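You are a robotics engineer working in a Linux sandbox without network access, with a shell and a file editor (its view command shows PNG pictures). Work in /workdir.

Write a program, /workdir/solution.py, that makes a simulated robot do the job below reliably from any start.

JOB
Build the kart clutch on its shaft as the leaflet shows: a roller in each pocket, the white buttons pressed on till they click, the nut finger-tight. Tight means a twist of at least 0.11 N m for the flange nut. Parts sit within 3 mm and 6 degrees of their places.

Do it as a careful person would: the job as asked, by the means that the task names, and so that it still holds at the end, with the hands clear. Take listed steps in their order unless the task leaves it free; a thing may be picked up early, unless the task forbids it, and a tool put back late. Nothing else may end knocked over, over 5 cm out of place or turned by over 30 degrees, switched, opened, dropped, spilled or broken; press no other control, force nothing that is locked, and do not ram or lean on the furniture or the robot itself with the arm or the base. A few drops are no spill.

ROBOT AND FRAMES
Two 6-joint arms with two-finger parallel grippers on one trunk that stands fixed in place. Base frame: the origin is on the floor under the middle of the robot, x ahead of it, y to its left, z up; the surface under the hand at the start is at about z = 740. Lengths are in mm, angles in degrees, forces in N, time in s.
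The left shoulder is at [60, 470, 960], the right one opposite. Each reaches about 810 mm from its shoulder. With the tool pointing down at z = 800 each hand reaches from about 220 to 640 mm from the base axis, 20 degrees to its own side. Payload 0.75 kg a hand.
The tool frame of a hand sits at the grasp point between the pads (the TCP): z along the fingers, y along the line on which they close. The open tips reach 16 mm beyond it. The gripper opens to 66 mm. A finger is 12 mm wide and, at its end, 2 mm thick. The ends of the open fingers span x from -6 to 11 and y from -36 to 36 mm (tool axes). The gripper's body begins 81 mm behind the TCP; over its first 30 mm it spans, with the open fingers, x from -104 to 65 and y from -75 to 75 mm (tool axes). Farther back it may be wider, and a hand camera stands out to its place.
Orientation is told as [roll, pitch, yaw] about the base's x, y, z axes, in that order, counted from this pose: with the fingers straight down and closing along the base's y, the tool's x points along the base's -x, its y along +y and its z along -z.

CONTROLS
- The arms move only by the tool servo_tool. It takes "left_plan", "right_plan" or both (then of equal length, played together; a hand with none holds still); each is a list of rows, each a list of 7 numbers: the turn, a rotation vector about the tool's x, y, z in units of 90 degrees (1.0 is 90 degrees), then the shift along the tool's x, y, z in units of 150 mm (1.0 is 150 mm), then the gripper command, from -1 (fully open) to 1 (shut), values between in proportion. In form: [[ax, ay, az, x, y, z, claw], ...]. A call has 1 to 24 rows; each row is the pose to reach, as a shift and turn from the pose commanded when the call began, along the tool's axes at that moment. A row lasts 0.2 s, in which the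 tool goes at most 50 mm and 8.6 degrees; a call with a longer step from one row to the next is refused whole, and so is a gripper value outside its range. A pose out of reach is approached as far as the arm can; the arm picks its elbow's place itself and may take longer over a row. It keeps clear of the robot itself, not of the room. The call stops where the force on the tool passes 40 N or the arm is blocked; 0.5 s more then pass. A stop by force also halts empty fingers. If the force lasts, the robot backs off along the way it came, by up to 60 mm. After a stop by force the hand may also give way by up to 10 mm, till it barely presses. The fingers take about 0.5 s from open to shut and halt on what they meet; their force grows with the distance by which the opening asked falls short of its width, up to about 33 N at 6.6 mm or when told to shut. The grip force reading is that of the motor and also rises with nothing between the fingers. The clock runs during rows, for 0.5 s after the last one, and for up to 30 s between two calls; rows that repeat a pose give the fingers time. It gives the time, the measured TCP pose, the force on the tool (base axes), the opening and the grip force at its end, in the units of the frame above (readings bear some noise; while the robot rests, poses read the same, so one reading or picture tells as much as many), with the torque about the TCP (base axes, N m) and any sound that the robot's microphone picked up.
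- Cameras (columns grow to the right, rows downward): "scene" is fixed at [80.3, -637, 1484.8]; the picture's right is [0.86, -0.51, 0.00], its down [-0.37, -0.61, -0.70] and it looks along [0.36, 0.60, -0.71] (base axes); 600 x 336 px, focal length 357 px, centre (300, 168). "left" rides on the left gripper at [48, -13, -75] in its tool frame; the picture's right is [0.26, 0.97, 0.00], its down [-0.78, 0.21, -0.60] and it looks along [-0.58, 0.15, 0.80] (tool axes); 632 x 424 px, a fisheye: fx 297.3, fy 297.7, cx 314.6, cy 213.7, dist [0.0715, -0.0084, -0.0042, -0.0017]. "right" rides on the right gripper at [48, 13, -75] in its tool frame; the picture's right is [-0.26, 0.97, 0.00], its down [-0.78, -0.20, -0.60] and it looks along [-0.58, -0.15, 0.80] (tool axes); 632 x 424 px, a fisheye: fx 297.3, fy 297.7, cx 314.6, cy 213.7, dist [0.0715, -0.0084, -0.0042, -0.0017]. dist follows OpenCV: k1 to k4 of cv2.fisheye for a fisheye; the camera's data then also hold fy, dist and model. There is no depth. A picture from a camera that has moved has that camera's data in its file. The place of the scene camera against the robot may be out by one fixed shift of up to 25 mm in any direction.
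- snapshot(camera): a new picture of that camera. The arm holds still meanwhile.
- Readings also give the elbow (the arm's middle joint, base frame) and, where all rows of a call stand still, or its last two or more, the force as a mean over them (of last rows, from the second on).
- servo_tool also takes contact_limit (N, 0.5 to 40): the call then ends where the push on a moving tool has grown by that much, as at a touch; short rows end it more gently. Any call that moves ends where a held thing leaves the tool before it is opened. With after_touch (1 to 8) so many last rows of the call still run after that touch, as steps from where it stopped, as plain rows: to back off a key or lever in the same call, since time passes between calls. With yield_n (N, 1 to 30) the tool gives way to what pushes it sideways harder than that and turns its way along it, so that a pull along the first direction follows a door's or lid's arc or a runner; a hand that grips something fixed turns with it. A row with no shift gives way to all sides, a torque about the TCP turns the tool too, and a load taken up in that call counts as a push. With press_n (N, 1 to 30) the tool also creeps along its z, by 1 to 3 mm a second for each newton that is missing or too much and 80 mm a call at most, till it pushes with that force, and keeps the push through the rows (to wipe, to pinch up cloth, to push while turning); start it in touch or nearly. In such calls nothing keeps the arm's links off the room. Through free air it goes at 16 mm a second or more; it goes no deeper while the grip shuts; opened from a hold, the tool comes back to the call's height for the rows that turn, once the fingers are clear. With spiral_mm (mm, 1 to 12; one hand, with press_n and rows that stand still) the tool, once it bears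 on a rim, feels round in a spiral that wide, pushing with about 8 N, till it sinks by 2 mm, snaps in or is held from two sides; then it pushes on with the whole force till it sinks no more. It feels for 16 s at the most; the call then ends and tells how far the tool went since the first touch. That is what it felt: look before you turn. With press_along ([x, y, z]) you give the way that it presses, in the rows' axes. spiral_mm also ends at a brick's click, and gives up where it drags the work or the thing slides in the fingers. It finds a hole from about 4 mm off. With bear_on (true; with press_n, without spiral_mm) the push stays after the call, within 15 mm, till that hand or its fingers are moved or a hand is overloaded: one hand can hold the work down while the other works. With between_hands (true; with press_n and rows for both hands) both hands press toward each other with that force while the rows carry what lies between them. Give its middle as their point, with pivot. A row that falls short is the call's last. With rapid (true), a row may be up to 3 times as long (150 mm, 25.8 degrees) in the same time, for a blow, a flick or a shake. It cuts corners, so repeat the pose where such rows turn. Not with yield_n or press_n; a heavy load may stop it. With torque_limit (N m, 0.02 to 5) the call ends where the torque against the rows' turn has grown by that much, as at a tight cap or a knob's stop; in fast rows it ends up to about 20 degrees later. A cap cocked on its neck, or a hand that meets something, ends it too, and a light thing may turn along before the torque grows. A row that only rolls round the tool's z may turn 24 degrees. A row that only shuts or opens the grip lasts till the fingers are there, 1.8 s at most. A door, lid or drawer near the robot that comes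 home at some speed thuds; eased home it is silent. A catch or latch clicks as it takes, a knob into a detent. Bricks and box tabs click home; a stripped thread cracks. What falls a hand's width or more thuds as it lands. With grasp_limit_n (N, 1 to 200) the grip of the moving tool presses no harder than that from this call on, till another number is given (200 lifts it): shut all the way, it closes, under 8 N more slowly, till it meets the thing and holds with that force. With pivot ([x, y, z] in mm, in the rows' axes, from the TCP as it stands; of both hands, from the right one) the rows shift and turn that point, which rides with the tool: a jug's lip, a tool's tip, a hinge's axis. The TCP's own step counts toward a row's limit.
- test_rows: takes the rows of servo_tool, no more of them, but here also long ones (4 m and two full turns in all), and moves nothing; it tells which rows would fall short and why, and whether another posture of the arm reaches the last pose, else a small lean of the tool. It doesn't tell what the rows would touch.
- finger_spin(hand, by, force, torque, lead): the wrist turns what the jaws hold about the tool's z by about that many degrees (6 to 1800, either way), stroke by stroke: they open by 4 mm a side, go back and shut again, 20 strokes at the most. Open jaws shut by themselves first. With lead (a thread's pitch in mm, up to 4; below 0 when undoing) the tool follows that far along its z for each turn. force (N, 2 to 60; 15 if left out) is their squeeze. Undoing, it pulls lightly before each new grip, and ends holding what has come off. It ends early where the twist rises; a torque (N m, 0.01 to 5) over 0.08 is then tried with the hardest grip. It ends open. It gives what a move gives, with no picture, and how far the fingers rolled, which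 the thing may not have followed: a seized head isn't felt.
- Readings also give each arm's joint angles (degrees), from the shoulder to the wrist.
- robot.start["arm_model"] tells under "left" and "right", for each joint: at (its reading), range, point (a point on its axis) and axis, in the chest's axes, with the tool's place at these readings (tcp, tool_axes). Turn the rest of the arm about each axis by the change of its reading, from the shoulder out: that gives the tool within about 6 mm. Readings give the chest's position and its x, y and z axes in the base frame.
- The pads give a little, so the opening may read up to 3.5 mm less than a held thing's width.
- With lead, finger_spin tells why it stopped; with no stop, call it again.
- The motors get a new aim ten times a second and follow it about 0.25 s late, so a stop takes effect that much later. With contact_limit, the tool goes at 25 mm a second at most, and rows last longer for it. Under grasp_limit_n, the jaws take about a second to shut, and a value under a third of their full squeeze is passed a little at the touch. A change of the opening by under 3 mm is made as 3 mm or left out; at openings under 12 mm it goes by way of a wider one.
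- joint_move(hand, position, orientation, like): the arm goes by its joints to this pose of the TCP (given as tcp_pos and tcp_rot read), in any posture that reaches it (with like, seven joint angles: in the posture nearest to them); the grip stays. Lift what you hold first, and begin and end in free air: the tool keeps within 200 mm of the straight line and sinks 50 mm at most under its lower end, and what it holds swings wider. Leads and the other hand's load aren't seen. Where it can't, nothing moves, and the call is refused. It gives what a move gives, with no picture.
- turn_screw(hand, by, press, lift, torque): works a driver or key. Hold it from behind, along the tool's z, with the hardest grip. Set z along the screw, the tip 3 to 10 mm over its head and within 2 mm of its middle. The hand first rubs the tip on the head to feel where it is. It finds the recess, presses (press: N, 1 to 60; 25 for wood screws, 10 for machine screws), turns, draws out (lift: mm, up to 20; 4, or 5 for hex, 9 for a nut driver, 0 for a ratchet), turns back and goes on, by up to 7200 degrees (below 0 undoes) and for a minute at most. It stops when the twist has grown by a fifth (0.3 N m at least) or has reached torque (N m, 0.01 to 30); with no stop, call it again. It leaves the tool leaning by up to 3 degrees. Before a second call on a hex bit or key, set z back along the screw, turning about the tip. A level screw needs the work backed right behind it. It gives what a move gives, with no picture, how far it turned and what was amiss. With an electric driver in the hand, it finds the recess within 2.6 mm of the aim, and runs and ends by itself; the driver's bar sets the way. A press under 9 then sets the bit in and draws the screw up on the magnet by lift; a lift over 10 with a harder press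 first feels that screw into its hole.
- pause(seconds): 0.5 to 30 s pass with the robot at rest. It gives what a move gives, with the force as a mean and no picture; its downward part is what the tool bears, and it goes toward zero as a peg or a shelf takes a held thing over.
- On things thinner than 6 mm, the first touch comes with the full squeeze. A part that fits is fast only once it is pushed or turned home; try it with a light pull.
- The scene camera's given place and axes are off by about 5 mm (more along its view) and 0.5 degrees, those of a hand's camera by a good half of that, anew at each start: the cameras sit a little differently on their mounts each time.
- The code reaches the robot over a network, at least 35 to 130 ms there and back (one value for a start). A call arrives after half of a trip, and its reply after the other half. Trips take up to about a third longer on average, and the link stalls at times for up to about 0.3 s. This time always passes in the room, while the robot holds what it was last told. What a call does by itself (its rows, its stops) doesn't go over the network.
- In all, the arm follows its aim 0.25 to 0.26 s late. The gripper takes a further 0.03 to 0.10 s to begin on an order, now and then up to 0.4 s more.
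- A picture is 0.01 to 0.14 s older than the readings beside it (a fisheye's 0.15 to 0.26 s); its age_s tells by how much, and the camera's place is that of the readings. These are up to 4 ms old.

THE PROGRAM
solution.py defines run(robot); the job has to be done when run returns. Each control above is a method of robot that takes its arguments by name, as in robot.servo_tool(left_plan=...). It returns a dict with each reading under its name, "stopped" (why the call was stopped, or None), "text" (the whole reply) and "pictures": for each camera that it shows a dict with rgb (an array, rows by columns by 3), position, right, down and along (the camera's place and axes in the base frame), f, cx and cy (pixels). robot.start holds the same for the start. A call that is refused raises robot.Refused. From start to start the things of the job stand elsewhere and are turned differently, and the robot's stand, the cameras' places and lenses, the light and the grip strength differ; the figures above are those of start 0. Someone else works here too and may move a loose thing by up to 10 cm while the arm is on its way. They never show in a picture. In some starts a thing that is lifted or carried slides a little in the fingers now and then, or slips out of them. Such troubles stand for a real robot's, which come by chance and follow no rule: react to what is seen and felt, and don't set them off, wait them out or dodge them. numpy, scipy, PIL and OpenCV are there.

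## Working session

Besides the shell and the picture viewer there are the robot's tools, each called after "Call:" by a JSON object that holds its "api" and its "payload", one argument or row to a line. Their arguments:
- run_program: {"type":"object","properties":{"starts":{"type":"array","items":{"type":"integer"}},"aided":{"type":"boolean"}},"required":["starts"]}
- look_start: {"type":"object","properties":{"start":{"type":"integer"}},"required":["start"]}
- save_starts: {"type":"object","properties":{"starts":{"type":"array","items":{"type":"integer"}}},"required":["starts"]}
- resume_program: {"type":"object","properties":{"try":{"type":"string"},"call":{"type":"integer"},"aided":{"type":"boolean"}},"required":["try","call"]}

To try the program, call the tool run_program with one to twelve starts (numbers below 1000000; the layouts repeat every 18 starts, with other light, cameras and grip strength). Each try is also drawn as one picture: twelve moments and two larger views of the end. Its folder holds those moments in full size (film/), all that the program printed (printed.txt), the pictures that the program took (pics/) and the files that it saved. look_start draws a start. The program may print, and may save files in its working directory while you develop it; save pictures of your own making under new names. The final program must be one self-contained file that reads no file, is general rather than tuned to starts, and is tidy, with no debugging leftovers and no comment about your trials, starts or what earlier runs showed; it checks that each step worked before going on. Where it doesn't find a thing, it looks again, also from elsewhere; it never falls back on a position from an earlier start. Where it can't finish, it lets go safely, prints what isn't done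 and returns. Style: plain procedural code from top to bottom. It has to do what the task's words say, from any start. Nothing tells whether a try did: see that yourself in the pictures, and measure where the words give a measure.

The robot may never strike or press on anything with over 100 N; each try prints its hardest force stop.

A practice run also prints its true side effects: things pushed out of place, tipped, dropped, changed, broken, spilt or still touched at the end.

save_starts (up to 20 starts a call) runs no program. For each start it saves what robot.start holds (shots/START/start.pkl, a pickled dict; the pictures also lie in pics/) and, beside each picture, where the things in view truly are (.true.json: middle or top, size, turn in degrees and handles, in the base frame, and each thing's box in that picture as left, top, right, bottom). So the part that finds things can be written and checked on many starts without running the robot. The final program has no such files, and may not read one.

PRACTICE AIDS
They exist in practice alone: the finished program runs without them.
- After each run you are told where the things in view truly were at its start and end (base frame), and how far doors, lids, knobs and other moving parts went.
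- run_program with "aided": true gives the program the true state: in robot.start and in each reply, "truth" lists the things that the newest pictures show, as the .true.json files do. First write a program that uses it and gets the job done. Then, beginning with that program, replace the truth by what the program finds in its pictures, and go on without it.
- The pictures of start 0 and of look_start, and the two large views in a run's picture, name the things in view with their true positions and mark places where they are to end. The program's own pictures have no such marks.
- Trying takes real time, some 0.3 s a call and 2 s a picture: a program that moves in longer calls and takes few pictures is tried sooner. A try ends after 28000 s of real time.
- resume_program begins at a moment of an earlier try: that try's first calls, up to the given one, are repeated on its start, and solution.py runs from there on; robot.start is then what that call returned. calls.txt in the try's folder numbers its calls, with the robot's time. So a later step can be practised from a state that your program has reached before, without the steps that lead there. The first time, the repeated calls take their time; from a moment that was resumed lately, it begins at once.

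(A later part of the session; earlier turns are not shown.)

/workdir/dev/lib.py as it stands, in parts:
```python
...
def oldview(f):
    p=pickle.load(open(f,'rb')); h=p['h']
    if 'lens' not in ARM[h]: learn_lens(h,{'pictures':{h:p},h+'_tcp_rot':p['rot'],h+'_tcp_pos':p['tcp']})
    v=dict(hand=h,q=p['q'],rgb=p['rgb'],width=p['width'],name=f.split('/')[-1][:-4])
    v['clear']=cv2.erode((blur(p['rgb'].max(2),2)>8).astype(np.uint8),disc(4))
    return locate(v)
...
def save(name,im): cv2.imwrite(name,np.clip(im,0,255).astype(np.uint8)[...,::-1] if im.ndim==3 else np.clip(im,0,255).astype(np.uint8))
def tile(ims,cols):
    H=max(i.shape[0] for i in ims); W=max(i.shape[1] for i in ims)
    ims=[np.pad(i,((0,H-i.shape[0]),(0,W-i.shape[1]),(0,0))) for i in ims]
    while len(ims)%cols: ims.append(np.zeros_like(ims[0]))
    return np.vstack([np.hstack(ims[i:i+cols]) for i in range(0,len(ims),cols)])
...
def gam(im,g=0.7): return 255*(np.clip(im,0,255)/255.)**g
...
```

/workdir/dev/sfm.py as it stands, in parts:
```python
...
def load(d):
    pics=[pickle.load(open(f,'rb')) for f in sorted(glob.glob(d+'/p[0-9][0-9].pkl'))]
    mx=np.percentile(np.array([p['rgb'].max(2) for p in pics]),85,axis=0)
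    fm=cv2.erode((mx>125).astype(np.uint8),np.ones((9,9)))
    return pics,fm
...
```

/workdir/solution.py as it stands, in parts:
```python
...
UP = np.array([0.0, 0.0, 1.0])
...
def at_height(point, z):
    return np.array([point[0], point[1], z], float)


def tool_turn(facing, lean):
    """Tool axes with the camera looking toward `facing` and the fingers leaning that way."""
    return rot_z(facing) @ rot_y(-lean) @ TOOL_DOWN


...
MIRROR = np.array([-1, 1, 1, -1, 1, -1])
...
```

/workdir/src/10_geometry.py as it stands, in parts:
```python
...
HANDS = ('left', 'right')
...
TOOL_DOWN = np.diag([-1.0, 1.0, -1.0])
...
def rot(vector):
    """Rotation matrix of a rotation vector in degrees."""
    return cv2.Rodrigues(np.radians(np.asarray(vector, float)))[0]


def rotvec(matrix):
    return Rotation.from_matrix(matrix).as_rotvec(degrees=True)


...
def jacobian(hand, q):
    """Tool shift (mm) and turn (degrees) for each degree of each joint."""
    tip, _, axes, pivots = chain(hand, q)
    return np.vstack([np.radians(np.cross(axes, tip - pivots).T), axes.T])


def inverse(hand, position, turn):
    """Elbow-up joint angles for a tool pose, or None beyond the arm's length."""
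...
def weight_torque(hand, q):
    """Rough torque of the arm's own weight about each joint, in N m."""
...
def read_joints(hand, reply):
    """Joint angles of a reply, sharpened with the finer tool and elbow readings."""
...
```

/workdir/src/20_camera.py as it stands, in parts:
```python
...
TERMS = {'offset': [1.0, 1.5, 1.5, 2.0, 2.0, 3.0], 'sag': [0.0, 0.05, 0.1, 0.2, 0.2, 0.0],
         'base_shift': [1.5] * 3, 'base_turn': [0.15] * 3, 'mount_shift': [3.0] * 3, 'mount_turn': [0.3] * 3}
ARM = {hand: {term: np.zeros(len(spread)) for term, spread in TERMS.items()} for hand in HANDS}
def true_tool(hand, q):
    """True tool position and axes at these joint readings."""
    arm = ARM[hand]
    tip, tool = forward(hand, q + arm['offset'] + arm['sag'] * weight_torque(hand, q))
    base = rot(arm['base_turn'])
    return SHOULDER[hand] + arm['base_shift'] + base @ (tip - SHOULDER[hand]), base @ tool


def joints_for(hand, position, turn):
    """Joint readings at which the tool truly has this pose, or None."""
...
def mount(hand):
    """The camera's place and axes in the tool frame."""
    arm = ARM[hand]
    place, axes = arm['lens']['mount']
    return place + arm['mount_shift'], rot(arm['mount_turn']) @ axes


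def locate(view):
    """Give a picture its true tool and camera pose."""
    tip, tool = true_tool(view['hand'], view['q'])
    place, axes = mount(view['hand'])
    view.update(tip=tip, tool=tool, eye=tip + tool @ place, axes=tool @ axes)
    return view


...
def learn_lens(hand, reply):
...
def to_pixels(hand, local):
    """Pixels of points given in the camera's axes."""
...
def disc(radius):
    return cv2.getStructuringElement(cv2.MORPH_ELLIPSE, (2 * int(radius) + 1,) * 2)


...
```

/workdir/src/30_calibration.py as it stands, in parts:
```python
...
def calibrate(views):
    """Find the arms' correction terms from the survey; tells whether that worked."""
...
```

```bash
cd /workdir && cat > src/50_motion.py <<'E'
# ---------------------------------------------------------------- moving the arms
# Each joint rests short of its aim by a bias, a sag and a friction band. These are
# learnt from the readings and added to the aims.

JOINT_LOW = np.array([-150, -60, 27, -150, 16, -165])
JOINT_HIGH = np.array([150, 65, 160, 150, 122, 165])
LAG_START = np.array([[0, 0, 0.28], [0, -0.11, 0.55], [0, -0.08, 0.5],
                      [0, -0.5, 0.17], [0, -0.6, 0.17], [0, 0, 0.4]])


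def take_readings(reply):
    for hand in HANDS:
        ARM[hand].update(q=read_joints(hand, reply), width=reply[hand + '_width'],
                         force=np.array(reply[hand + '_contact_force']))
    return reply


def pose(hand):
    return true_tool(hand, ARM[hand]['q'])


def lag_terms(hand, q, ways):
    return np.c_[np.ones(6), weight_torque(hand, q), ways]


def aim_for(hand, q, ways=np.zeros(6)):
    """The aim that brings the joints to q when they arrive moving in the given ways."""
    return q + (ARM[hand]['lag'] * lag_terms(hand, q, ways)).sum(1)


def learn_lag(hand, wanted, ways):
    """Kalman step on the lag of each joint that was meant to move."""
    arm = ARM[hand]
    for k, terms in enumerate(lag_terms(hand, wanted, ways)):
        if ways[k]:
            doubt = arm['doubt'][k] + np.diag([0.1, 0, 0.01]) ** 2
            gain = doubt @ terms / (terms @ doubt @ terms + 0.08 ** 2)
            arm['lag'][k] += gain * np.clip(wanted[k] - arm['q'][k], -0.6, 0.6)
            arm['doubt'][k] = doubt - np.outer(gain, terms @ doubt)


def set_aim(robot, hand, aim):
    """Give the arm an absolute aim, so that the aim is known again."""
    tip, tool = forward(hand, aim)
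    angles = Rotation.from_matrix(tool @ TOOL_DOWN.T).as_euler('xyz', degrees=True)
    take_readings(robot.joint_move(hand=hand, position=tip.tolist(), orientation=angles.tolist()))
    ARM[hand]['aim'] = aim


def step_size(hand, a, b):
    """The step between two joint vectors as a share of the longest row."""
    (tip_a, tool_a), (tip_b, tool_b) = forward(hand, a), forward(hand, b)
    return max(np.linalg.norm(tip_b - tip_a) / 48, np.linalg.norm(rotvec(tool_a.T @ tool_b)) / 8.3)


def play(robot, hand, aims, **options):
    """Send joint aims as rows; tells whether they all ran as asked."""
    arm = ARM[hand]
    rows = []
    for before, aim in zip([arm['aim']] + list(aims), aims):
        rows += list(np.linspace(before, aim, int(step_size(hand, before, aim) * 1.1) + 2)[1:])
    for batch in np.array_split(rows, -(-len(rows) // 24)):
        tip, tool = forward(hand, arm['aim'])
        plan = [[*rotvec(tool.T @ turn) / 90, *tool.T @ (place - tip) / 150, arm['claw']]
                for place, turn in (forward(hand, aim) for aim in batch)]
        reply = take_readings(robot.servo_tool(**{hand + '_plan': plan}, **options))
        arm['aim'] = batch[-1]
        if reply['stopped']:
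            arm['aim'] = arm['q']
            return False
        if 'out of reach' in reply['text']:
            set_aim(robot, hand, aim_for(hand, arm['q']))
            return False
    return True


def follow(robot, hand, path, pace=0.7, free=True):
    """Move smoothly through joint readings; `free` says that nothing is touched on the way."""
    path = np.array([ARM[hand]['q']] + list(path))
    lengths = np.cumsum([0] + [step_size(hand, a, b) + np.abs(b - a).max() / 30 + 1e-6
                               for a, b in zip(path, path[1:])])
    ramp = np.arange(1.0, int(lengths[-1] / pace) + 5)
    speeds = np.minimum(1, np.minimum(ramp / 3, ramp[::-1] / 4))
    marks = lengths[-1] * np.cumsum(speeds) / speeds.sum()
    wanted = np.array([np.interp(marks, lengths, joint) for joint in path.T]).T
    steps = np.diff(wanted, axis=0, prepend=path[:1])
    ways = np.sign(steps) * (np.abs(steps) > 1e-4)
    aims = [aim_for(hand, q, way) for q, way in zip(wanted, ways)]
    done = play(robot, hand, aims + aims[-1:] * 5)
    if done and free:
        learn_lag(hand, path[-1], ways[-1])
    return done


def rest(robot, hand, rows=2):
    """Let the joints sit in the middle of their friction."""
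    return play(robot, hand, [aim_for(hand, ARM[hand]['q'])] * rows)


def nudged(hand, q, point, shift, twist=0.0, joints=(1, 3, 4, 5)):
    """Joint readings that shift a point of the tool and twist it about the vertical, by these joints."""
    joints, q = list(joints), q.copy()
    tip, start = true_tool(hand, q)
    goal = tip + start @ point + shift
    weights = np.array([1, 1, 1 if 1 in joints else 0.02, 1])
    for _ in range(3):
        tip, tool = true_tool(hand, q)
        slopes = jacobian(hand, q + ARM[hand]['offset'])
        slopes[:3] += np.radians(np.cross(slopes[3:].T, tool @ point).T)
        slopes = slopes[[0, 1, 2, 5]][:, joints] * weights[:, None]
        error = np.r_[goal - tip - tool @ point, twist - rotvec(tool @ start.T)[2]] * weights
        q[joints] += np.linalg.solve(slopes.T @ slopes + 0.01 * np.eye(len(joints)), slopes.T @ error)
    return q


def set_grip(robot, hand, width):
    """Open the fingers to a width, or shut them with 0."""
    ARM[hand]['claw'] = float(np.clip(1 - width / 33, -1, 1))
    rest(robot, hand, 5)
    return ARM[hand]['width']


def wake_arms(robot):
    take_readings(robot.start)
    for hand in HANDS:
        learn_lens(hand, robot.start)
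        spread = np.abs(LAG_START) * 0.25 + [0.1, 0, 0]
        ARM[hand].update(claw=-1.0, lag=LAG_START.copy(), doubt=np.array([np.diag(s ** 2) for s in spread]))
    for hand in HANDS:
        set_aim(robot, hand, aim_for(hand, ARM[hand]['q']))


E
cat > src/25_hand.py <<'E'
# ---------------------------------------------------------------- the hand's shape

FINGER_TIP = np.array([3.3, 0.0, 15.8])
HAND_BODY = np.array([[x, y, z] for x in (-104, -70, -35, 0, 35, 65) for y in (-75, -38, 0, 38, 75)
                      for z in (-81, -111)] + [[55, y, -68] for y in (-25, 0, 25)], float)


def finger_points(width, side):
    """Points on one finger, in the tool frame."""
    return np.array([[x, side * (width / 2 + y), FINGER_TIP[2] - depth]
                     for depth in (0, 6, 12, 20, 30, 42, 56, 72, 90)
                     for x in np.linspace(-1.8 - 0.27 * depth, 8.4 + 0.35 * min(depth, 66), 3)
                     for y in (0.1 * depth, 2 + 0.48 * depth)])


def clear_of_fingers(view):
    """Mask of the pixels that show neither a finger nor the dark rim of the lens."""
    hand = view['hand']
    place, axes = mount(hand)
    hidden = np.zeros(view['rgb'].shape[:2], np.uint8)
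    for side in (-1, 1):
        pixels = to_pixels(hand, (finger_points(view['width'], side) - place) @ axes).reshape(-1, 6, 2)
        for near, far in zip(pixels, pixels[1:]):
            cv2.fillConvexPoly(hidden, cv2.convexHull(np.vstack([near, far]).round().astype(np.int32)), 1)
    hidden = cv2.dilate(hidden, disc(4))
    lens = ARM[hand]['lens']
    rows, columns = np.indices(hidden.shape)
    off_axis = np.hypot(columns - lens['centre'][0], rows - lens['centre'][1]) / lens['focal'][0]
    clear = ((hidden == 0) & (off_axis < 1.1)).astype(np.uint8)
    return cv2.copyMakeBorder(clear[3:-3, 3:-3], 3, 3, 3, 3, cv2.BORDER_CONSTANT)


E
sed -i "s/'base_shift': \[1.5\] \* 3, 'base_turn': \[0.15\] \* 3/'base_shift': [3.0] * 3, 'base_turn': [0.4] * 3/" src/20_camera.py
cat > /tmp/t.py <<'E'
exec(open('/workdir/dev/lib.py').read())
ARM.update(pickle.load(open('dev/cal0.pkl','rb')))
ims=[]
for n in ['f_left66','f_left32','f_left0','f_right66','f_right32','f_right14']:
    v=oldview('runs/010_start0/%s.pkl'%n); c=clear_of_fingers(v); im=gam(v['rgb']); im[cv2.morphologyEx(c,cv2.MORPH_GRADIENT,np.ones((2,2)))>0]=[255,0,0]; ims.append(im)
save('/tmp/a.png',tile(ims,3))
import json
for s in range(0,18,2):
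    p=pickle.load(open('shots/%d/start.pkl'%s,'rb'))['pictures']
    print([(p[h]['rgb'].shape,round(p[h]['f'],1),p[h]['cx'],p[h]['cy'],'dist' in p[h]) for h in HANDS])
E
python3 /tmp/t.py
```

```text
[((424, 632, 3), 297.3, 314.6, 213.7, True), ((424, 632, 3), 297.3, 314.6, 213.7, True)]
[((424, 632, 3), 297.3, 314.6, 213.7, True), ((424, 632, 3), 297.3, 314.6, 213.7, True)]
[((424, 632, 3), 297.3, 314.6, 213.7, True), ((424, 632, 3), 297.3, 314.6, 213.7, True)]
[((424, 632, 3), 297.3, 314.6, 213.7, True), ((424, 632, 3), 297.3, 314.6, 213.7, True)]
[((424, 632, 3), 297.3, 314.6, 213.7, True), ((424, 632, 3), 297.3, 314.6, 213.7, True)]
[((424, 632, 3), 297.3, 314.6, 213.7, True), ((424, 632, 3), 297.3, 314.6, 213.7, True)]
[((424, 632, 3), 297.3, 314.6, 213.7, True), ((424, 632, 3), 297.3, 314.6, 213.7, True)]
[((424, 632, 3), 297.3, 314.6, 213.7, True), ((424, 632, 3), 297.3, 314.6, 213.7, True)]
[((424, 632, 3), 297.3, 314.6, 213.7, True), ((424, 632, 3), 297.3, 314.6, 213.7, True)]
```

View /tmp/a.png

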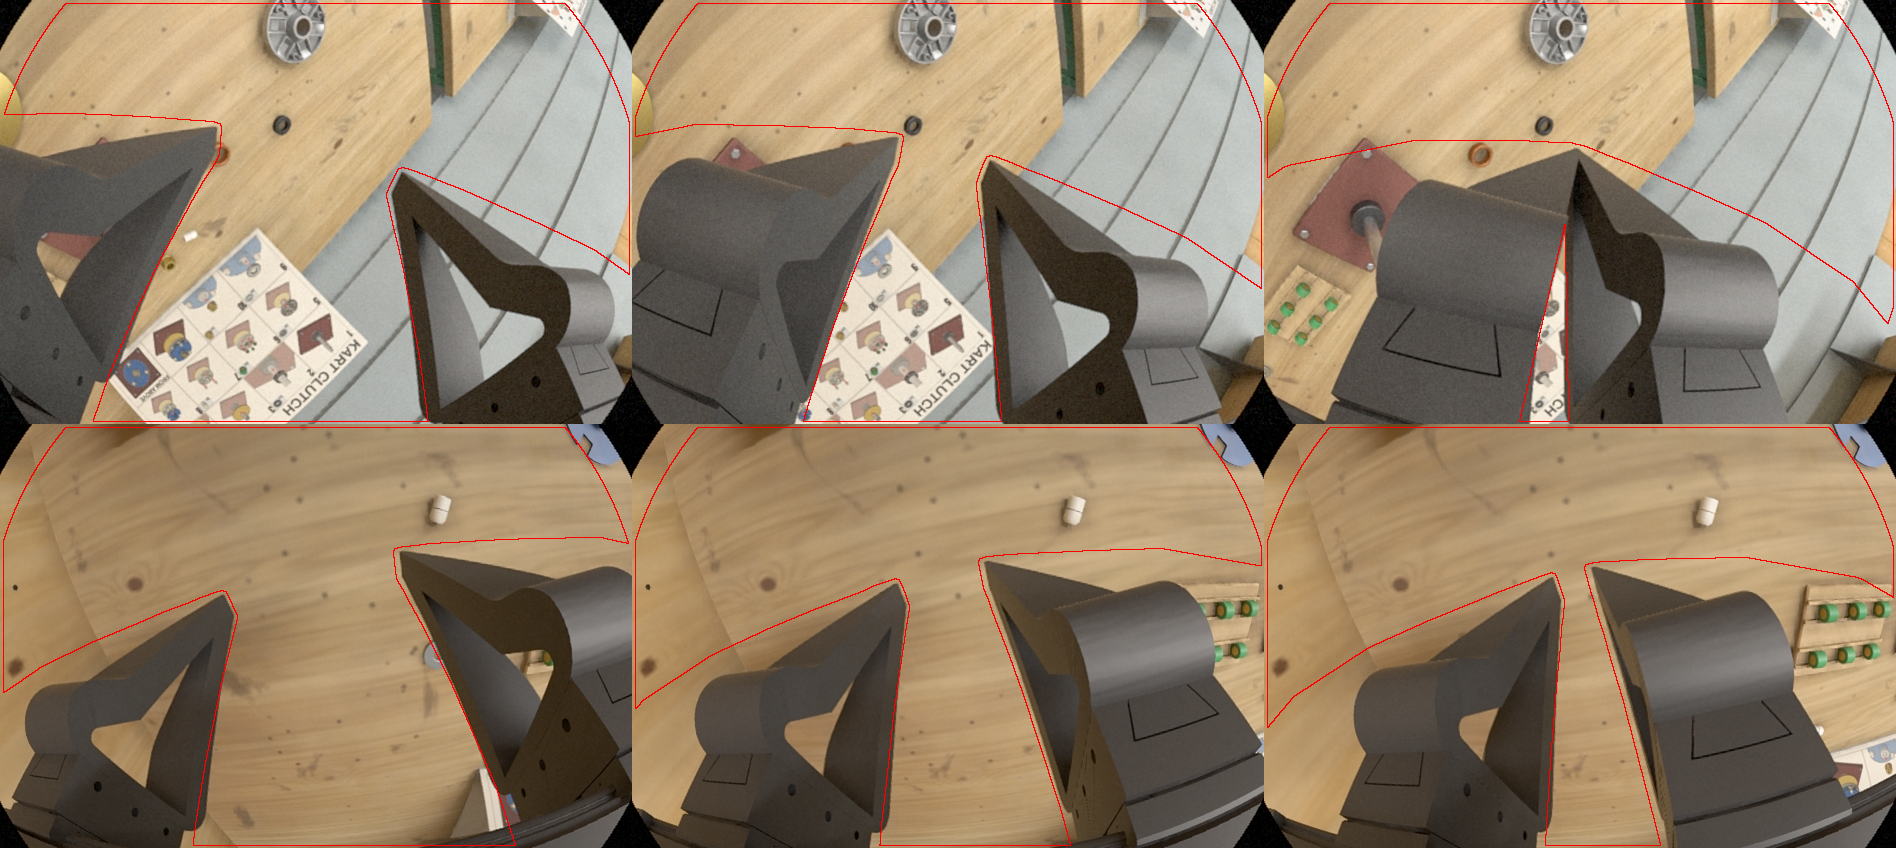

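```bash
cd /workdir && sed -i 's/for y in (0.1 \* depth, 2 + 0.48 \* depth)/for y in (0.1 * depth, 2 + 0.4 * depth)/' src/25_hand.py && cat > src/55_survey.py <<'E'
# ---------------------------------------------------------------- looking round

SURVEY = np.array([[27, 41, 46, 21, 86, -109], [2, 23, 72, -21, 84, -89], [8, 28, 70, -17, 118, -12],
                   [0, 32, 60, 14, 118, 21], [18, 32, 62, 18, 117, 2], [35, 38, 47, 17, 77, 90],
                   [45, 32, 66, -10, 62, 40], [11, -7, 112, 17, 89, 7]], float)
PARKED = np.array([0.0, -10, 100, 0, 90, 0])


def sided(hand, q):
    """The right arm's joint vector mirrored for the left."""
    return q * MIRROR if hand == 'left' else q


def look(robot, hand):
    rest(robot, hand)
    picture = robot.snapshot(camera=hand)['pictures'][hand]
    view = locate({'hand': hand, 'q': ARM[hand]['q'], 'width': ARM[hand]['width'], 'rgb': picture['rgb']})
    view['clear'] = clear_of_fingers(view)
    return view


def survey(robot):
    """Pictures of the whole bench from both hands."""
    views = []
    for hand in HANDS:
        follow(robot, hand, [sided(hand, PARKED)])
    for hand in HANDS:
        for q in SURVEY:
            follow(robot, hand, [sided(hand, q)])
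            views.append(look(robot, hand))
        follow(robot, hand, [sided(hand, PARKED)])
    return views


E
cat > dev/spy.py <<'E'


# ---- dev harness
import pickle, time, os
class Spy:
    def __init__(s,robot,n=0): s.r=robot; s.start=robot.start; s.n=n; s.log=[]; s.truth={}
    def __getattr__(s,k):
        f=getattr(s.r,k)
        if k=='Refused': return f
        def g(**kw):
            r=f(**kw); s.n+=1; s.last=r
            if k!='snapshot': s.log.append((s.n,k,kw,{a:b for a,b in r.items() if a not in('pictures','truth')}))
            return r
        return g
_look=look; NV=[0]
def look(robot,hand):
    v=_look(robot,hand); NV[0]+=1
    pickle.dump(dict(hand=hand,q=v['q'],width=v['width'],rgb=v['rgb'],truth=robot.last.get('truth'),call=robot.n),open('v%03d.pkl'%robot.n,'wb')); v['call']=robot.n
    return v
E
cat > dev/x1.py <<'E'
def run(robot):
    robot=Spy(robot); t=time.time()
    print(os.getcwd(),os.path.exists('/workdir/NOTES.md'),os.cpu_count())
    wake_arms(robot); views=survey(robot)
    print(calibrate(views),time.time()-t,robot.n); pickle.dump(ARM,open('arm.pkl','wb'))
    if TEST:
        h='right'; rng=np.random.default_rng(1); P=FINGER_TIP
        def tip(): a,R=pose(h); return a+R@P
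        for i in range(14):
            while 1:
                T=np.array([rng.uniform(330,560),rng.uniform(-450,-50),rng.uniform(900,920)]); R=tool_turn(rng.uniform(-20,90),rng.uniform(-20,45))
                q=joints_for(h,T-R@P,R); q2=joints_for(h,T-R@P+40*UP,R)
                if q is not None and q2 is not None and (q2>JOINT_LOW).all() and (q>JOINT_LOW).all() and (q<JOINT_HIGH).all(): break
            follow(robot,h,[q2]); follow(robot,h,[q]); out=[T-tip()]; e=q-ARM[h]['q']; rest(robot,h); out.append(T-tip())
            for k in range(3):
                d=T-tip(); follow(robot,h,[nudged(h,ARM[h]['q'],P,d,joints=(1,3,4,5) if abs(d[2])>1.2 else (3,4,5))]); out.append(T-tip())
            T=at_height(T,tip()[2]-10); follow(robot,h,[nudged(h,ARM[h]['q'],P,T-tip())]); out.append(T-tip())
            print(np.round(e,2),*[np.round(o,1) for o in out])
        print(ARM[h]['lag'].round(2).tolist())
    pickle.dump(robot.log,open('log.pkl','wb'))
E
cat > build.sh <<'E'
#!/bin/sh
# usage: build.sh [dev files...]
cd /workdir; cat src/*.py "$@" > solution.py; python3 -m py_compile solution.py
E
chmod +x build.sh; echo "TEST=True" > /tmp/opt.py; ./build.sh dev/spy.py dev/x1.py /tmp/opt.py
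```

```text
(no output)
```

Call:
{"api": "run_program", "payload": {
  "starts": [0,1],
  "aided": true
}}

```text
start 0: the program ran to its end; ended at 388 s after 163 calls; force stops 0; side effects: none; picture: runs/011_start0/film.png
truly, at the start (base frame, mm): shaft spacer middle [565.0, 206.0, 745.0], turned 155.0 degrees; fixed sheave middle [253.0, -58.0, 769.0], turned -47.0 degrees; idler bushing middle [452.0, 67.0, 747.0], turned -117.0 degrees; sliding sheave middle [469.0, 318.0, 756.0], turned -55.0 degrees; roller weight middle [433.0, -200.0, 757.0], turned -7.0 degrees; roller weight middle [427.0, -241.0, 757.0], turned -7.0 degrees; roller weight middle [422.0, -283.0, 757.0], turned -7.0 degrees; roller weight middle [482.0, -206.0, 757.0], turned -7.0 degrees; roller weight middle [477.0, -248.0, 757.0], turned -7.0 degrees; roller weight middle [472.0, -289.0, 757.0], turned -7.0 degrees; ramp plate middle [237.0, -206.0, 748.0], turned 169.0 degrees; thick washer middle [446.0, -411.0, 742.0], turned 103.0 degrees; slide button middle [593.0, -258.0, 746.0], turned 70.0 degrees; slide button middle [585.0, -22.0, 746.0], turned 57.0 degrees; slide button middle [316.0, -399.0, 746.0], turned -26.0 degrees; flange nut middle [590.0, -80.0, 747.0], turned -24.0 degrees
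truly, at the end (base frame, mm): shaft spacer middle [565.0, 206.0, 745.0], turned 155.0 degrees; fixed sheave middle [253.0, -58.0, 769.0], turned -47.0 degrees; idler bushing middle [452.0, 67.0, 747.0], turned -117.0 degrees; sliding sheave middle [469.0, 318.0, 756.0], turned -55.0 degrees; roller weight middle [433.0, -200.0, 757.0], turned -7.0 degrees; roller weight middle [427.0, -241.0, 757.0], turned -7.0 degrees; roller weight middle [422.0, -283.0, 757.0], turned -7.0 degrees; roller weight middle [482.0, -206.0, 757.0], turned -7.0 degrees; roller weight middle [477.0, -248.0, 757.0], turned -7.0 degrees; roller weight middle [472.0, -289.0, 757.0], turned -7.0 degrees; ramp plate middle [237.0, -206.0, 748.0], turned 169.0 degrees; thick washer middle [446.0, -411.0, 742.0], turned 103.0 degrees; slide button middle [593.0, -258.0, 746.0], turned 70.0 degrees; slide button middle [585.0, -22.0, 746.0], turned 57.0 degrees; slide button middle [316.0, -399.0, 746.0], turned -26.0 degrees; flange nut middle [590.0, -80.0, 747.0], turned -24.0 degrees
/workdir/runs/011_start0 True 2
calibration: 3582 marks, misfit 0.32 mm
True 95.20897507667542 60
[-0.    0.12 -0.91 -0.13  0.61  0.07] [1.1 0.5 3.6] [0.7 0.2 5.6] [-0.2  0.9  2. ] [-0.5  0.8 -0.6] [ 1.5  0.1 -0.1] [-0.4 -0.9 -3.7]
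[-0.17  0.02  0.12 -0.06 -0.15 -0.08] [ 0.8 -1.5 -0.8] [ 1.  -1.1 -0.8] [-0.4  0.2 -0.9] [ 1.1 -0.  -1.2] [ 1.5  0.4 -1.6] [-1.   1.   0.8]
[-0.13 -0.39  0.39  0.17  0.04 -0.07] [-2.  -0.6  0.9] [-1.6 -0.5  0.8] [-0.5  0.4  0.6] [ 0.8 -0.2  0.6] [ 0.8 -0.1  0.6] [0.2 0.3 0.6]
[ 0.01 -0.05 -0.01  0.04 -0.02 -0.26] [0.2 0.1 0.5] [-0.2 -0.3  0.1] [-0.3 -0.7 -0.3] [-0.2  0.2 -0. ] [-0.2  0.2 -0.2] [-1.3 -0.2 -1.1]
[ 0.05  0.11 -0.   -0.35  0.15  0.33] [ 0.2 -0.3 -0.4] [ 0.3 -0.3 -0.4] [ 0.1 -0.5 -0.5] [-0.2 -0.5 -1. ] [ 0.1  0.3 -1. ] [-1.6  0.2 -1.1]
[-0.12 -0.15 -0.19  0.48 -0.02 -0.47] [1.7 0.6 2.5] [2.1 0.1 2.4] [ 0.3 -0.5 -1.2] [ 0.4  0.4 -1.2] [-0.7  0.5 -1.3] [-1.1 -1.5  0.8]
[-0.01 -0.03  0.58 -0.01 -0.47 -0.17] [-0.6 -0.3 -2.7] [ 0.7 -0.4 -3.3] [-0.5 -0.   0.8] [ 0.5 -0.2  0.6] [ 1.1 -0.1  0.5] [-0.2  0.5  1.5]
[ 0.18  0.18 -0.6  -0.28  0.42  0.18] [0.9 1.8 2. ] [0.1 0.9 1.8] [ 0.2 -1.  -0.6] [ 0.1  0.6 -0.7] [ 0.4  0.1 -0.8] [-0.9  0.1 -1.1]
[-0.05 -0.54  0.28  0.08  0.01  0.36] [-0.9 -1.   2.4] [-0.7 -0.5  2.4] [-0.8  0.4 -1.4] [0.8 0.5 1.9] [-1.2 -0.5 -1.4] [ 0.5 -0.6 -0.6]
[-0.08 -0.06  0.18  0.16 -0.17 -0.31] [-0.  -0.3 -0.4] [ 0.4 -0.1 -0.3] [ 0.3 -0.2 -0.4] [ 0.3 -0.3 -0.5] [-0.3  0.2 -0.3] [-0.8 -0.2 -0.7]
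[ 0.21 -0.42 -0.07 -0.29 -0.02  0.3 ] [0.2 0.4 2.1] [0.4 0.5 2.2] [-0.6 -0.  -2. ] [ 1.  -0.2 -0. ] [ 1.1 -0.2 -0.2] [-0.9  0.7  0.4]
[-0.01 -0.23 -0.   -0.12  0.14  0.11] [-0.4  0.   1.2] [ 1.  -0.5  1. ] [ 0.5 -0.6  0.8] [-0.5  0.6  1.4] [ 0.8 -0.4 -1.7] [0.2 0.2 0.2]
[-0.1   0.1  -0.41 -0.16 -0.01 -0.14] [2.6 0.6 1.7] [3.  1.1 1.9] [ 0.1  0.1 -0.6] [-0.   0.5 -0.7] [ 0.3  0.7 -0.8] [-0.9 -1.4  1.2]
[ 0.08  0.25 -0.21 -0.36 -0.04  0.41] [ 0.7  0.5 -0.8] [ 0.6  0.9 -0.5] [ 0.4  0.6 -0.9] [ 0.2  0.4 -1.2] [-0.4 -0.1 -1.6] [-1.2 -0.3 -0.2]
[[-0.02, 0.0, 0.33], [0.1, -0.11, 0.5], [-0.21, -0.08, 0.41], [0.18, -0.97, 0.14], [0.01, -0.74, 0.05], [-0.39, 0.0, 0.27]]

start 1: the program ran to its end; ended at 389 s after 164 calls; force stops 0; side effects: none; picture: runs/011_start1/film.png
truly, at the start (base frame, mm): shaft spacer middle [388.0, -214.0, 745.0], turned -140.0 degrees; fixed sheave middle [549.0, 59.0, 769.0], turned -42.0 degrees; idler bushing middle [396.0, -281.0, 747.0], turned 99.0 degrees; sliding sheave middle [445.0, 302.0, 756.0], turned 118.0 degrees; roller weight middle [511.0, -280.0, 757.0], turned -7.0 degrees; roller weight middle [506.0, -321.0, 757.0], turned -7.0 degrees; roller weight middle [501.0, -363.0, 757.0], turned -7.0 degrees; roller weight middle [561.0, -286.0, 757.0], turned -7.0 degrees; roller weight middle [556.0, -328.0, 757.0], turned -7.0 degrees; roller weight middle [550.0, -369.0, 757.0], turned -7.0 degrees; ramp plate middle [271.0, -251.0, 748.0], turned 54.0 degrees; thick washer middle [659.0, -99.0, 742.0], turned -62.0 degrees; slide button middle [489.0, -473.0, 746.0], turned 117.0 degrees; slide button middle [594.0, -131.0, 746.0], turned -76.0 degrees; slide button middle [565.0, -439.0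, 746.0], turned 150.0 degrees; flange nut middle [654.0, -365.0, 747.0], turned -55.0 degrees
truly, at the end (base frame, mm): shaft spacer middle [388.0, -214.0, 745.0], turned -140.0 degrees; fixed sheave middle [549.0, 59.0, 769.0], turned -42.0 degrees; idler bushing middle [396.0, -281.0, 747.0], turned 99.0 degrees; sliding sheave middle [445.0, 302.0, 756.0], turned 118.0 degrees; roller weight middle [511.0, -280.0, 757.0], turned -7.0 degrees; roller weight middle [506.0, -321.0, 757.0], turned -7.0 degrees; roller weight middle [501.0, -363.0, 757.0], turned -7.0 degrees; roller weight middle [561.0, -286.0, 757.0], turned -7.0 degrees; roller weight middle [556.0, -328.0, 757.0], turned -7.0 degrees; roller weight middle [550.0, -369.0, 757.0], turned -7.0 degrees; ramp plate middle [271.0, -251.0, 748.0], turned 54.0 degrees; thick washer middle [659.0, -99.0, 742.0], turned -62.0 degrees; slide button middle [489.0, -473.0, 746.0], turned 117.0 degrees; slide button middle [594.0, -131.0, 746.0], turned -76.0 degrees; slide button middle [565.0, -439.0, 746.0], turned 150.0 degrees; flange nut middle [654.0, -365.0, 747.0], turned -55.0 degrees
/workdir/runs/011_start1 True 2
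calibration: 2746 marks, misfit 0.32 mm
True 96.26512503623962 61
[-0.1  -0.07  0.4  -0.01 -0.24  0.26] [ 0.3 -1.1 -1.4] [-0.6 -1.7 -0.4] [0.6 1.4 0.1] [-0.8 -0.8 -0.8] [-0.9 -0.  -0.7] [-0.6 -0.8  1.3]
[ 0.01 -0.18 -0.15  0.04 -0.35 -0.32] [1.8 1.3 2.3] [2.  1.6 2.4] [-0.5 -0.4 -1.4] [-0.1 -0.3 -0.3] [ 0.5  0.3 -0.1] [ 0.4 -0.8  1.2]
[ 0.02 -0.31 -0.02  0.04 -0.13 -0.  ] [0.9 0.4 2.2] [1.2 0.9 2.2] [ 0.5  0.9 -0.9] [-0.4 -0.5 -1.2] [ 0.6 -0.1 -0.2] [0.1 0.4 1.4]
[ 0.03  0.14 -0.19 -0.03  0.42  0.27] [-0.7  0.6  0.1] [-0.   0.4  0. ] [ 0.1  0.3 -0.3] [ 0.7 -0.7 -1.3] [0.9 0.2 1.5] [-1.8  0.8 -1.6]
[-0.01 -0.22  0.02 -0.12 -0.08 -0.51] [0.3 0.2 1.9] [ 0.6 -0.3  2. ] [-0.   0.2  0.1] [-0.2 -0.4 -0.2] [ 0.2  0.  -0. ] [ 0.1 -0.9 -0.4]
[ 0.2  -0.28 -0.2  -0.35  0.14  0.57] [0.5 0.5 2.6] [1.  1.4 3.2] [ 0.1  1.2 -0.5] [-0.7 -0.9 -1.5] [0.2 0.1 0.2] [-0.1 -0.3 -0.4]
[-0.09 -0.28  0.69 -0.07 -0.46 -0.34] [-0.8 -1.1 -1. ] [-1.  -0.4 -0.6] [-1.3  1.2 -0.8] [ 0.7  0.6 -1.4] [ 0.  -0.3 -0.4] [-1.2 -0.6 -2.8]
[-0.03 -0.29  0.28 -0.2  -0.14  0.43] [-0.1 -0.9  1.4] [ 0.1 -0.7  1.8] [0.2 1.2 1.4] [-0.6 -0.4 -0.6] [-0.1 -1.3 -0.6] [-0.3  0.6 -2.2]
[-0.04 -0.02 -0.21  0.21 -0.14  0.11] [0.9 1.3 1.2] [1.2 2.  1.6] [-0.1 -0.5 -0.7] [ 0.  -1.1 -0.7] [ 0.5  0.5 -0.8] [-0.8 -0.2  1.7]
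[-0.04  0.09 -0.03 -0.25  0.11  0.29] [ 0.6 -1.  -0.7] [ 0.6  0.6 -0.1] [ 0.4  0.4 -0.4] [ 0.3  0.3 -1.1] [-0.8 -1.  -1.6] [-1.1  0.2 -0.9]
[ 0.04 -0.33 -0.03 -0.13 -0.1   0.16] [ 0.5 -0.4  1.7] [ 0.5 -0.3  1.8] [-0.   0.9 -0.3] [ 0.  -0.3 -1. ] [-0.8  0.1 -1.3] [-0.6 -0.1 -0. ]
[-0.   -0.28 -0.04  0.06 -0.01 -0.  ] [0.6 0.  1.9] [ 0.4 -0.1  1.8] [-0.4 -0.1 -1. ] [ 1.1  0.4 -0.6] [-1.3 -0.3 -1.9] [-0.3  0.3  1.2]
[ 0.07 -0.17 -0.25 -0.06  0.1   0.25] [0.8 1.  2.4] [0.5 0.8 2.4] [0.2 0.3 0.6] [-0.   0.   0.2] [ 0.1  0.2 -0. ] [-0.5 -1.6 -0.6]
[ 0.22  0.01 -0.13 -0.16  0.12  0.59] [-0.9  1.3  0.5] [-0.8  1.7  0.8] [ 0.2  0.5 -0.1] [-0.   0.1 -0.6] [-0.  -0.3 -0.7] [ 0.3 -0.9 -0.7]
[[0.2, 0.0, 0.29], [-0.06, -0.1, 0.53], [-0.23, -0.07, 0.47], [0.37, -0.88, 0.04], [-0.09, -0.76, 0.04], [-0.21, 0.0, 0.14]]
```

```bash
cd /workdir && cat > /tmp/t.py <<'E'
exec(open('/workdir/dev/lib.py').read())
L=pickle.load(open('runs/011_start0/log.pkl','rb'))
h='right'; aim=None; prev=None
for n,k,kw,r in L:
    if k=='joint_move' and kw['hand']==h:
        P=np.array(kw['position']); R=Rotation.from_euler('xyz',kw['orientation'],degrees=True).as_matrix()@TOOL_DOWN
    elif h+'_plan' in kw:
        row=np.array(kw[h+'_plan'][-1]); P=P+R@row[3:6]*150; R=R@rot(row[:3]*90)
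    else: continue
    a=inverse(h,P,R); q=read_joints(h,r)
    if 60<n<100: print(n,len(kw[h+'_plan']),'dq',np.round(q-prev[1],2),'da',np.round(a-prev[0],2),'a-q',np.round(a-q,2))
    prev=a,q
E
python3 /tmp/t.py
```

```text
61 13 dq [ 30.74  37.78 -43.04   0.24   4.4  -23.88] da [ 31.15  38.62 -43.17   0.46   4.27 -24.09] a-q [-0.13 -0.46 -0.69  0.12 -0.31 -0.59]
62 13 dq [ 16.09  20.83 -24.02  -0.01   2.47 -13.3 ] da [ 16.46  20.22 -23.31   0.1    2.28 -13.06] a-q [ 0.24 -1.07  0.01  0.24 -0.49 -0.35]
63 10 dq [ 0.02 -1.64 11.36  0.19 -9.61 -0.1 ] da [ 0.01 -2.78 11.12  0.04 -9.12 -0.04] a-q [ 0.24 -2.22 -0.23  0.09 -0.   -0.28]
64 2 dq [ 0.01  0.    0.38 -0.05 -0.52 -0.05] da [-0.36  0.64  0.04 -0.12 -0.11  0.32] a-q [-0.13 -1.58 -0.56  0.03  0.41  0.09]
65 9 dq [-0.   -0.33 -0.06 -0.32  0.14  0.07] da [ 0.01 -1.23  0.38 -0.32 -0.57  0.29] a-q [-0.11 -2.48 -0.13  0.02 -0.3   0.31]
66 9 dq [-0.02 -0.27 -0.    0.01 -0.   -0.01] da [-0.   -0.14 -0.06  0.43 -0.05 -0.65] a-q [-0.1  -2.35 -0.18  0.44 -0.35 -0.33]
67 9 dq [-0.03 -0.19  0.44  0.59 -0.17 -0.28] da [-0.02  0.66 -0.    0.19 -0.04 -0.  ] a-q [-0.09 -1.51 -0.63  0.04 -0.22 -0.05]
68 9 dq [ 0.02  0.68 -0.07 -0.24 -0.67  0.17] da [-0.03  1.5   0.44 -0.44 -0.63  0.56] a-q [-0.14 -0.68 -0.12 -0.16 -0.18  0.33]
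69 15 dq [-17.86 -15.52  18.86  -0.67  -2.21   0.39] da [-18.02 -16.91  18.74  -0.5   -1.88   0.15] a-q [-0.29 -2.08 -0.25  0.01  0.15  0.09]
70 10 dq [ 0.36  1.19  4.93  0.22 -6.32 -0.18] da [ 0.82  2.65  5.21  0.39 -6.57 -0.76] a-q [ 0.17 -0.61  0.03  0.18 -0.1  -0.49]
71 2 dq [ 0.01  0.   -0.   -0.1   0.12 -0.19] da [-0.28 -0.72 -0.44 -0.12  0.1   0.32] a-q [-0.12 -1.33 -0.42  0.16 -0.12  0.02]
72 9 dq [-0.02 -0.03  0.02 -0.44 -0.19  0.05] da [ 0.01  0.   -0.   -0.62 -0.04  0.19] a-q [-0.09 -1.31 -0.43 -0.02  0.02  0.16]
73 9 dq [ 0.01 -0.03  0.01  0.22  0.32 -0.04] da [-0.02 -0.03  0.02  0.34  0.14 -0.63] a-q [-0.12 -1.3  -0.43  0.1  -0.15 -0.43]
74 9 dq [-0.   -0.01 -0.07 -0.05  0.24  0.  ] da [ 0.01 -0.03  0.01 -0.36 -0.23  0.63] a-q [-0.11 -1.32 -0.35 -0.21 -0.62  0.19]
75 9 dq [-0.03  1.25 -0.05 -0.39 -0.79  0.25] da [-0.    1.83 -0.06 -0.07 -0.58  0.02] a-q [-0.08 -0.74 -0.36  0.12 -0.41 -0.04]
76 22 dq [-17.75 -24.73  28.58   1.67  -2.5   46.12] da [-17.82 -25.43  28.79   1.47  -2.1   46.79] a-q [-0.16 -1.44 -0.16 -0.08 -0.01  0.63]
77 10 dq [ 0.41  3.24  4.   -0.51 -6.73  0.6 ] da [ 0.82  4.14  4.45 -0.42 -6.81  0.35] a-q [ 0.25 -0.54  0.3   0.   -0.09  0.38]
78 2 dq [-0.   -0.    0.01  0.    0.1  -0.  ] da [-0.26 -0.56 -0.53  0.03  0.04 -0.28] a-q [-0.01 -1.1  -0.23  0.03 -0.16  0.1 ]
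79 9 dq [ 0.01 -0.02  0.   -0.22  0.33  0.49] da [-0.   -0.    0.01 -0.14  0.6   0.33] a-q [-0.02 -1.09 -0.23  0.11  0.11 -0.07]
80 9 dq [ 0.   -0.01  0.02  0.23  0.3  -0.39] da [ 0.01 -0.02  0.    0.24  0.09 -0.51] a-q [-0.01 -1.1  -0.24  0.12 -0.1  -0.19]
81 9 dq [-0.01 -0.    0.   -0.01  0.   -0.  ] da [ 0.   -0.01  0.02 -0.2  -0.27  0.48] a-q [-0.   -1.1  -0.23 -0.07 -0.37  0.29]
82 9 dq [-0.04  1.57 -0.01 -0.06 -0.58 -0.01] da [-0.01  2.11  0.01 -0.04 -0.56  0.01] a-q [ 0.03 -0.56 -0.21 -0.05 -0.35  0.31]
83 15 dq [ -7.74   3.62  -5.33  27.65   2.09 -70.46] da [ -8.     3.74  -6.13  28.03   2.5  -71.01] a-q [-0.24 -0.44 -1.01  0.33  0.07 -0.23]
84 15 dq [ -4.61   2.29  -3.95  16.44   1.66 -42.6 ] da [ -4.66   2.25  -3.47  16.92   1.42 -42.78] a-q [-0.28 -0.48 -0.54  0.81 -0.16 -0.42]
85 10 dq [ 0.02  3.44  3.38  2.04 -4.54 -4.82] da [ 0.61  3.31  4.16  1.95 -4.69 -5.04] a-q [ 0.31 -0.61  0.24  0.72 -0.31 -0.64]
86 2 dq [ 0.01 -0.01 -0.02  0.13 -0.04  0.02] da [-0.3  -0.64 -0.39 -0.12  0.09  0.37] a-q [-0.   -1.24 -0.13  0.46 -0.18 -0.28]
87 9 dq [ 0.01 -0.01  0.01  0.16  0.01 -0.11] da [ 0.01 -0.01 -0.02 -0.09  0.05  0.4 ] a-q [ 0.   -1.24 -0.16  0.2  -0.14  0.23]
88 9 dq [-0.03 -0.03 -0.02 -0.28 -0.01  0.5 ] da [ 0.01 -0.01  0.01 -0.22 -0.17  0.13] a-q [ 0.04 -1.22 -0.13  0.27 -0.3  -0.14]
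89 9 dq [ 0.02 -0.02 -0.02 -0.05  0.02  0.12] da [-0.03 -0.03 -0.02  0.34  0.24  0.13] a-q [-0.01 -1.23 -0.12  0.65 -0.07 -0.12]
90 9 dq [-0.01  1.18  0.06  0.43 -0.57 -0.91] da [ 0.02  1.95 -0.02  0.14 -0.43 -0.9 ] a-q [ 0.02 -0.46 -0.2   0.36  0.07 -0.12]
91 16 dq [ 24.98  -8.4    7.37 -57.81 -18.55 112.28] da [ 25.39  -9.48   7.48 -58.49 -18.67 113.12] a-q [ 0.43 -1.54 -0.09 -0.32 -0.05  0.72]
92 16 dq [ 15.94  -5.02   4.36 -36.48 -11.29  71.21] da [ 15.9   -5.15   4.44 -36.85 -11.65  71.43] a-q [ 0.38 -1.67 -0.01 -0.68 -0.4   0.94]
93 10 dq [ 0.03  3.78  2.9  -7.72 -4.72  9.79] da [ 0.06  5.19  2.99 -7.95 -4.46  9.84] a-q [ 0.41 -0.26  0.08 -0.91 -0.15  0.99]
94 2 dq [ 0.   -0.    0.01  0.01  0.01  0.12] da [-0.31 -0.7  -0.39  0.28  0.02 -0.4 ] a-q [ 0.09 -0.96 -0.31 -0.65 -0.14  0.48]
95 9 dq [-0.02 -0.   -0.04  0.09 -0.05 -0.01] da [ 0.    0.    0.01 -0.36  0.13  0.51] a-q [ 0.11 -0.96 -0.26 -1.09  0.05  1.  ]
96 9 dq [ 0.01 -0.   -0.03 -0.16  0.05 -0.07] da [-0.02 -0.   -0.04 -0.03  0.11 -0.66] a-q [ 0.08 -0.95 -0.27 -0.96  0.11  0.41]
97 9 dq [-0.01 -0.03 -0.01  0.17  0.25 -0.13] da [ 0.01 -0.   -0.03  0.43  0.12 -0.21] a-q [ 0.1  -0.93 -0.29 -0.7  -0.02  0.32]
98 9 dq [ 0.04  1.34  0.03 -1.87 -0.34  2.11] da [-0.01  1.91 -0.01 -0.91 -0.48  1.41] a-q [ 0.06 -0.35 -0.32  0.26 -0.16 -0.38]
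99 14 dq [-24.55  -7.99  -2.12  48.2   18.59 -99.9 ] da [ -25.03   -9.28   -2.52   48.42   18.75 -100.07] a-q [-0.42 -1.65 -0.73  0.48  0.   -0.55]
```

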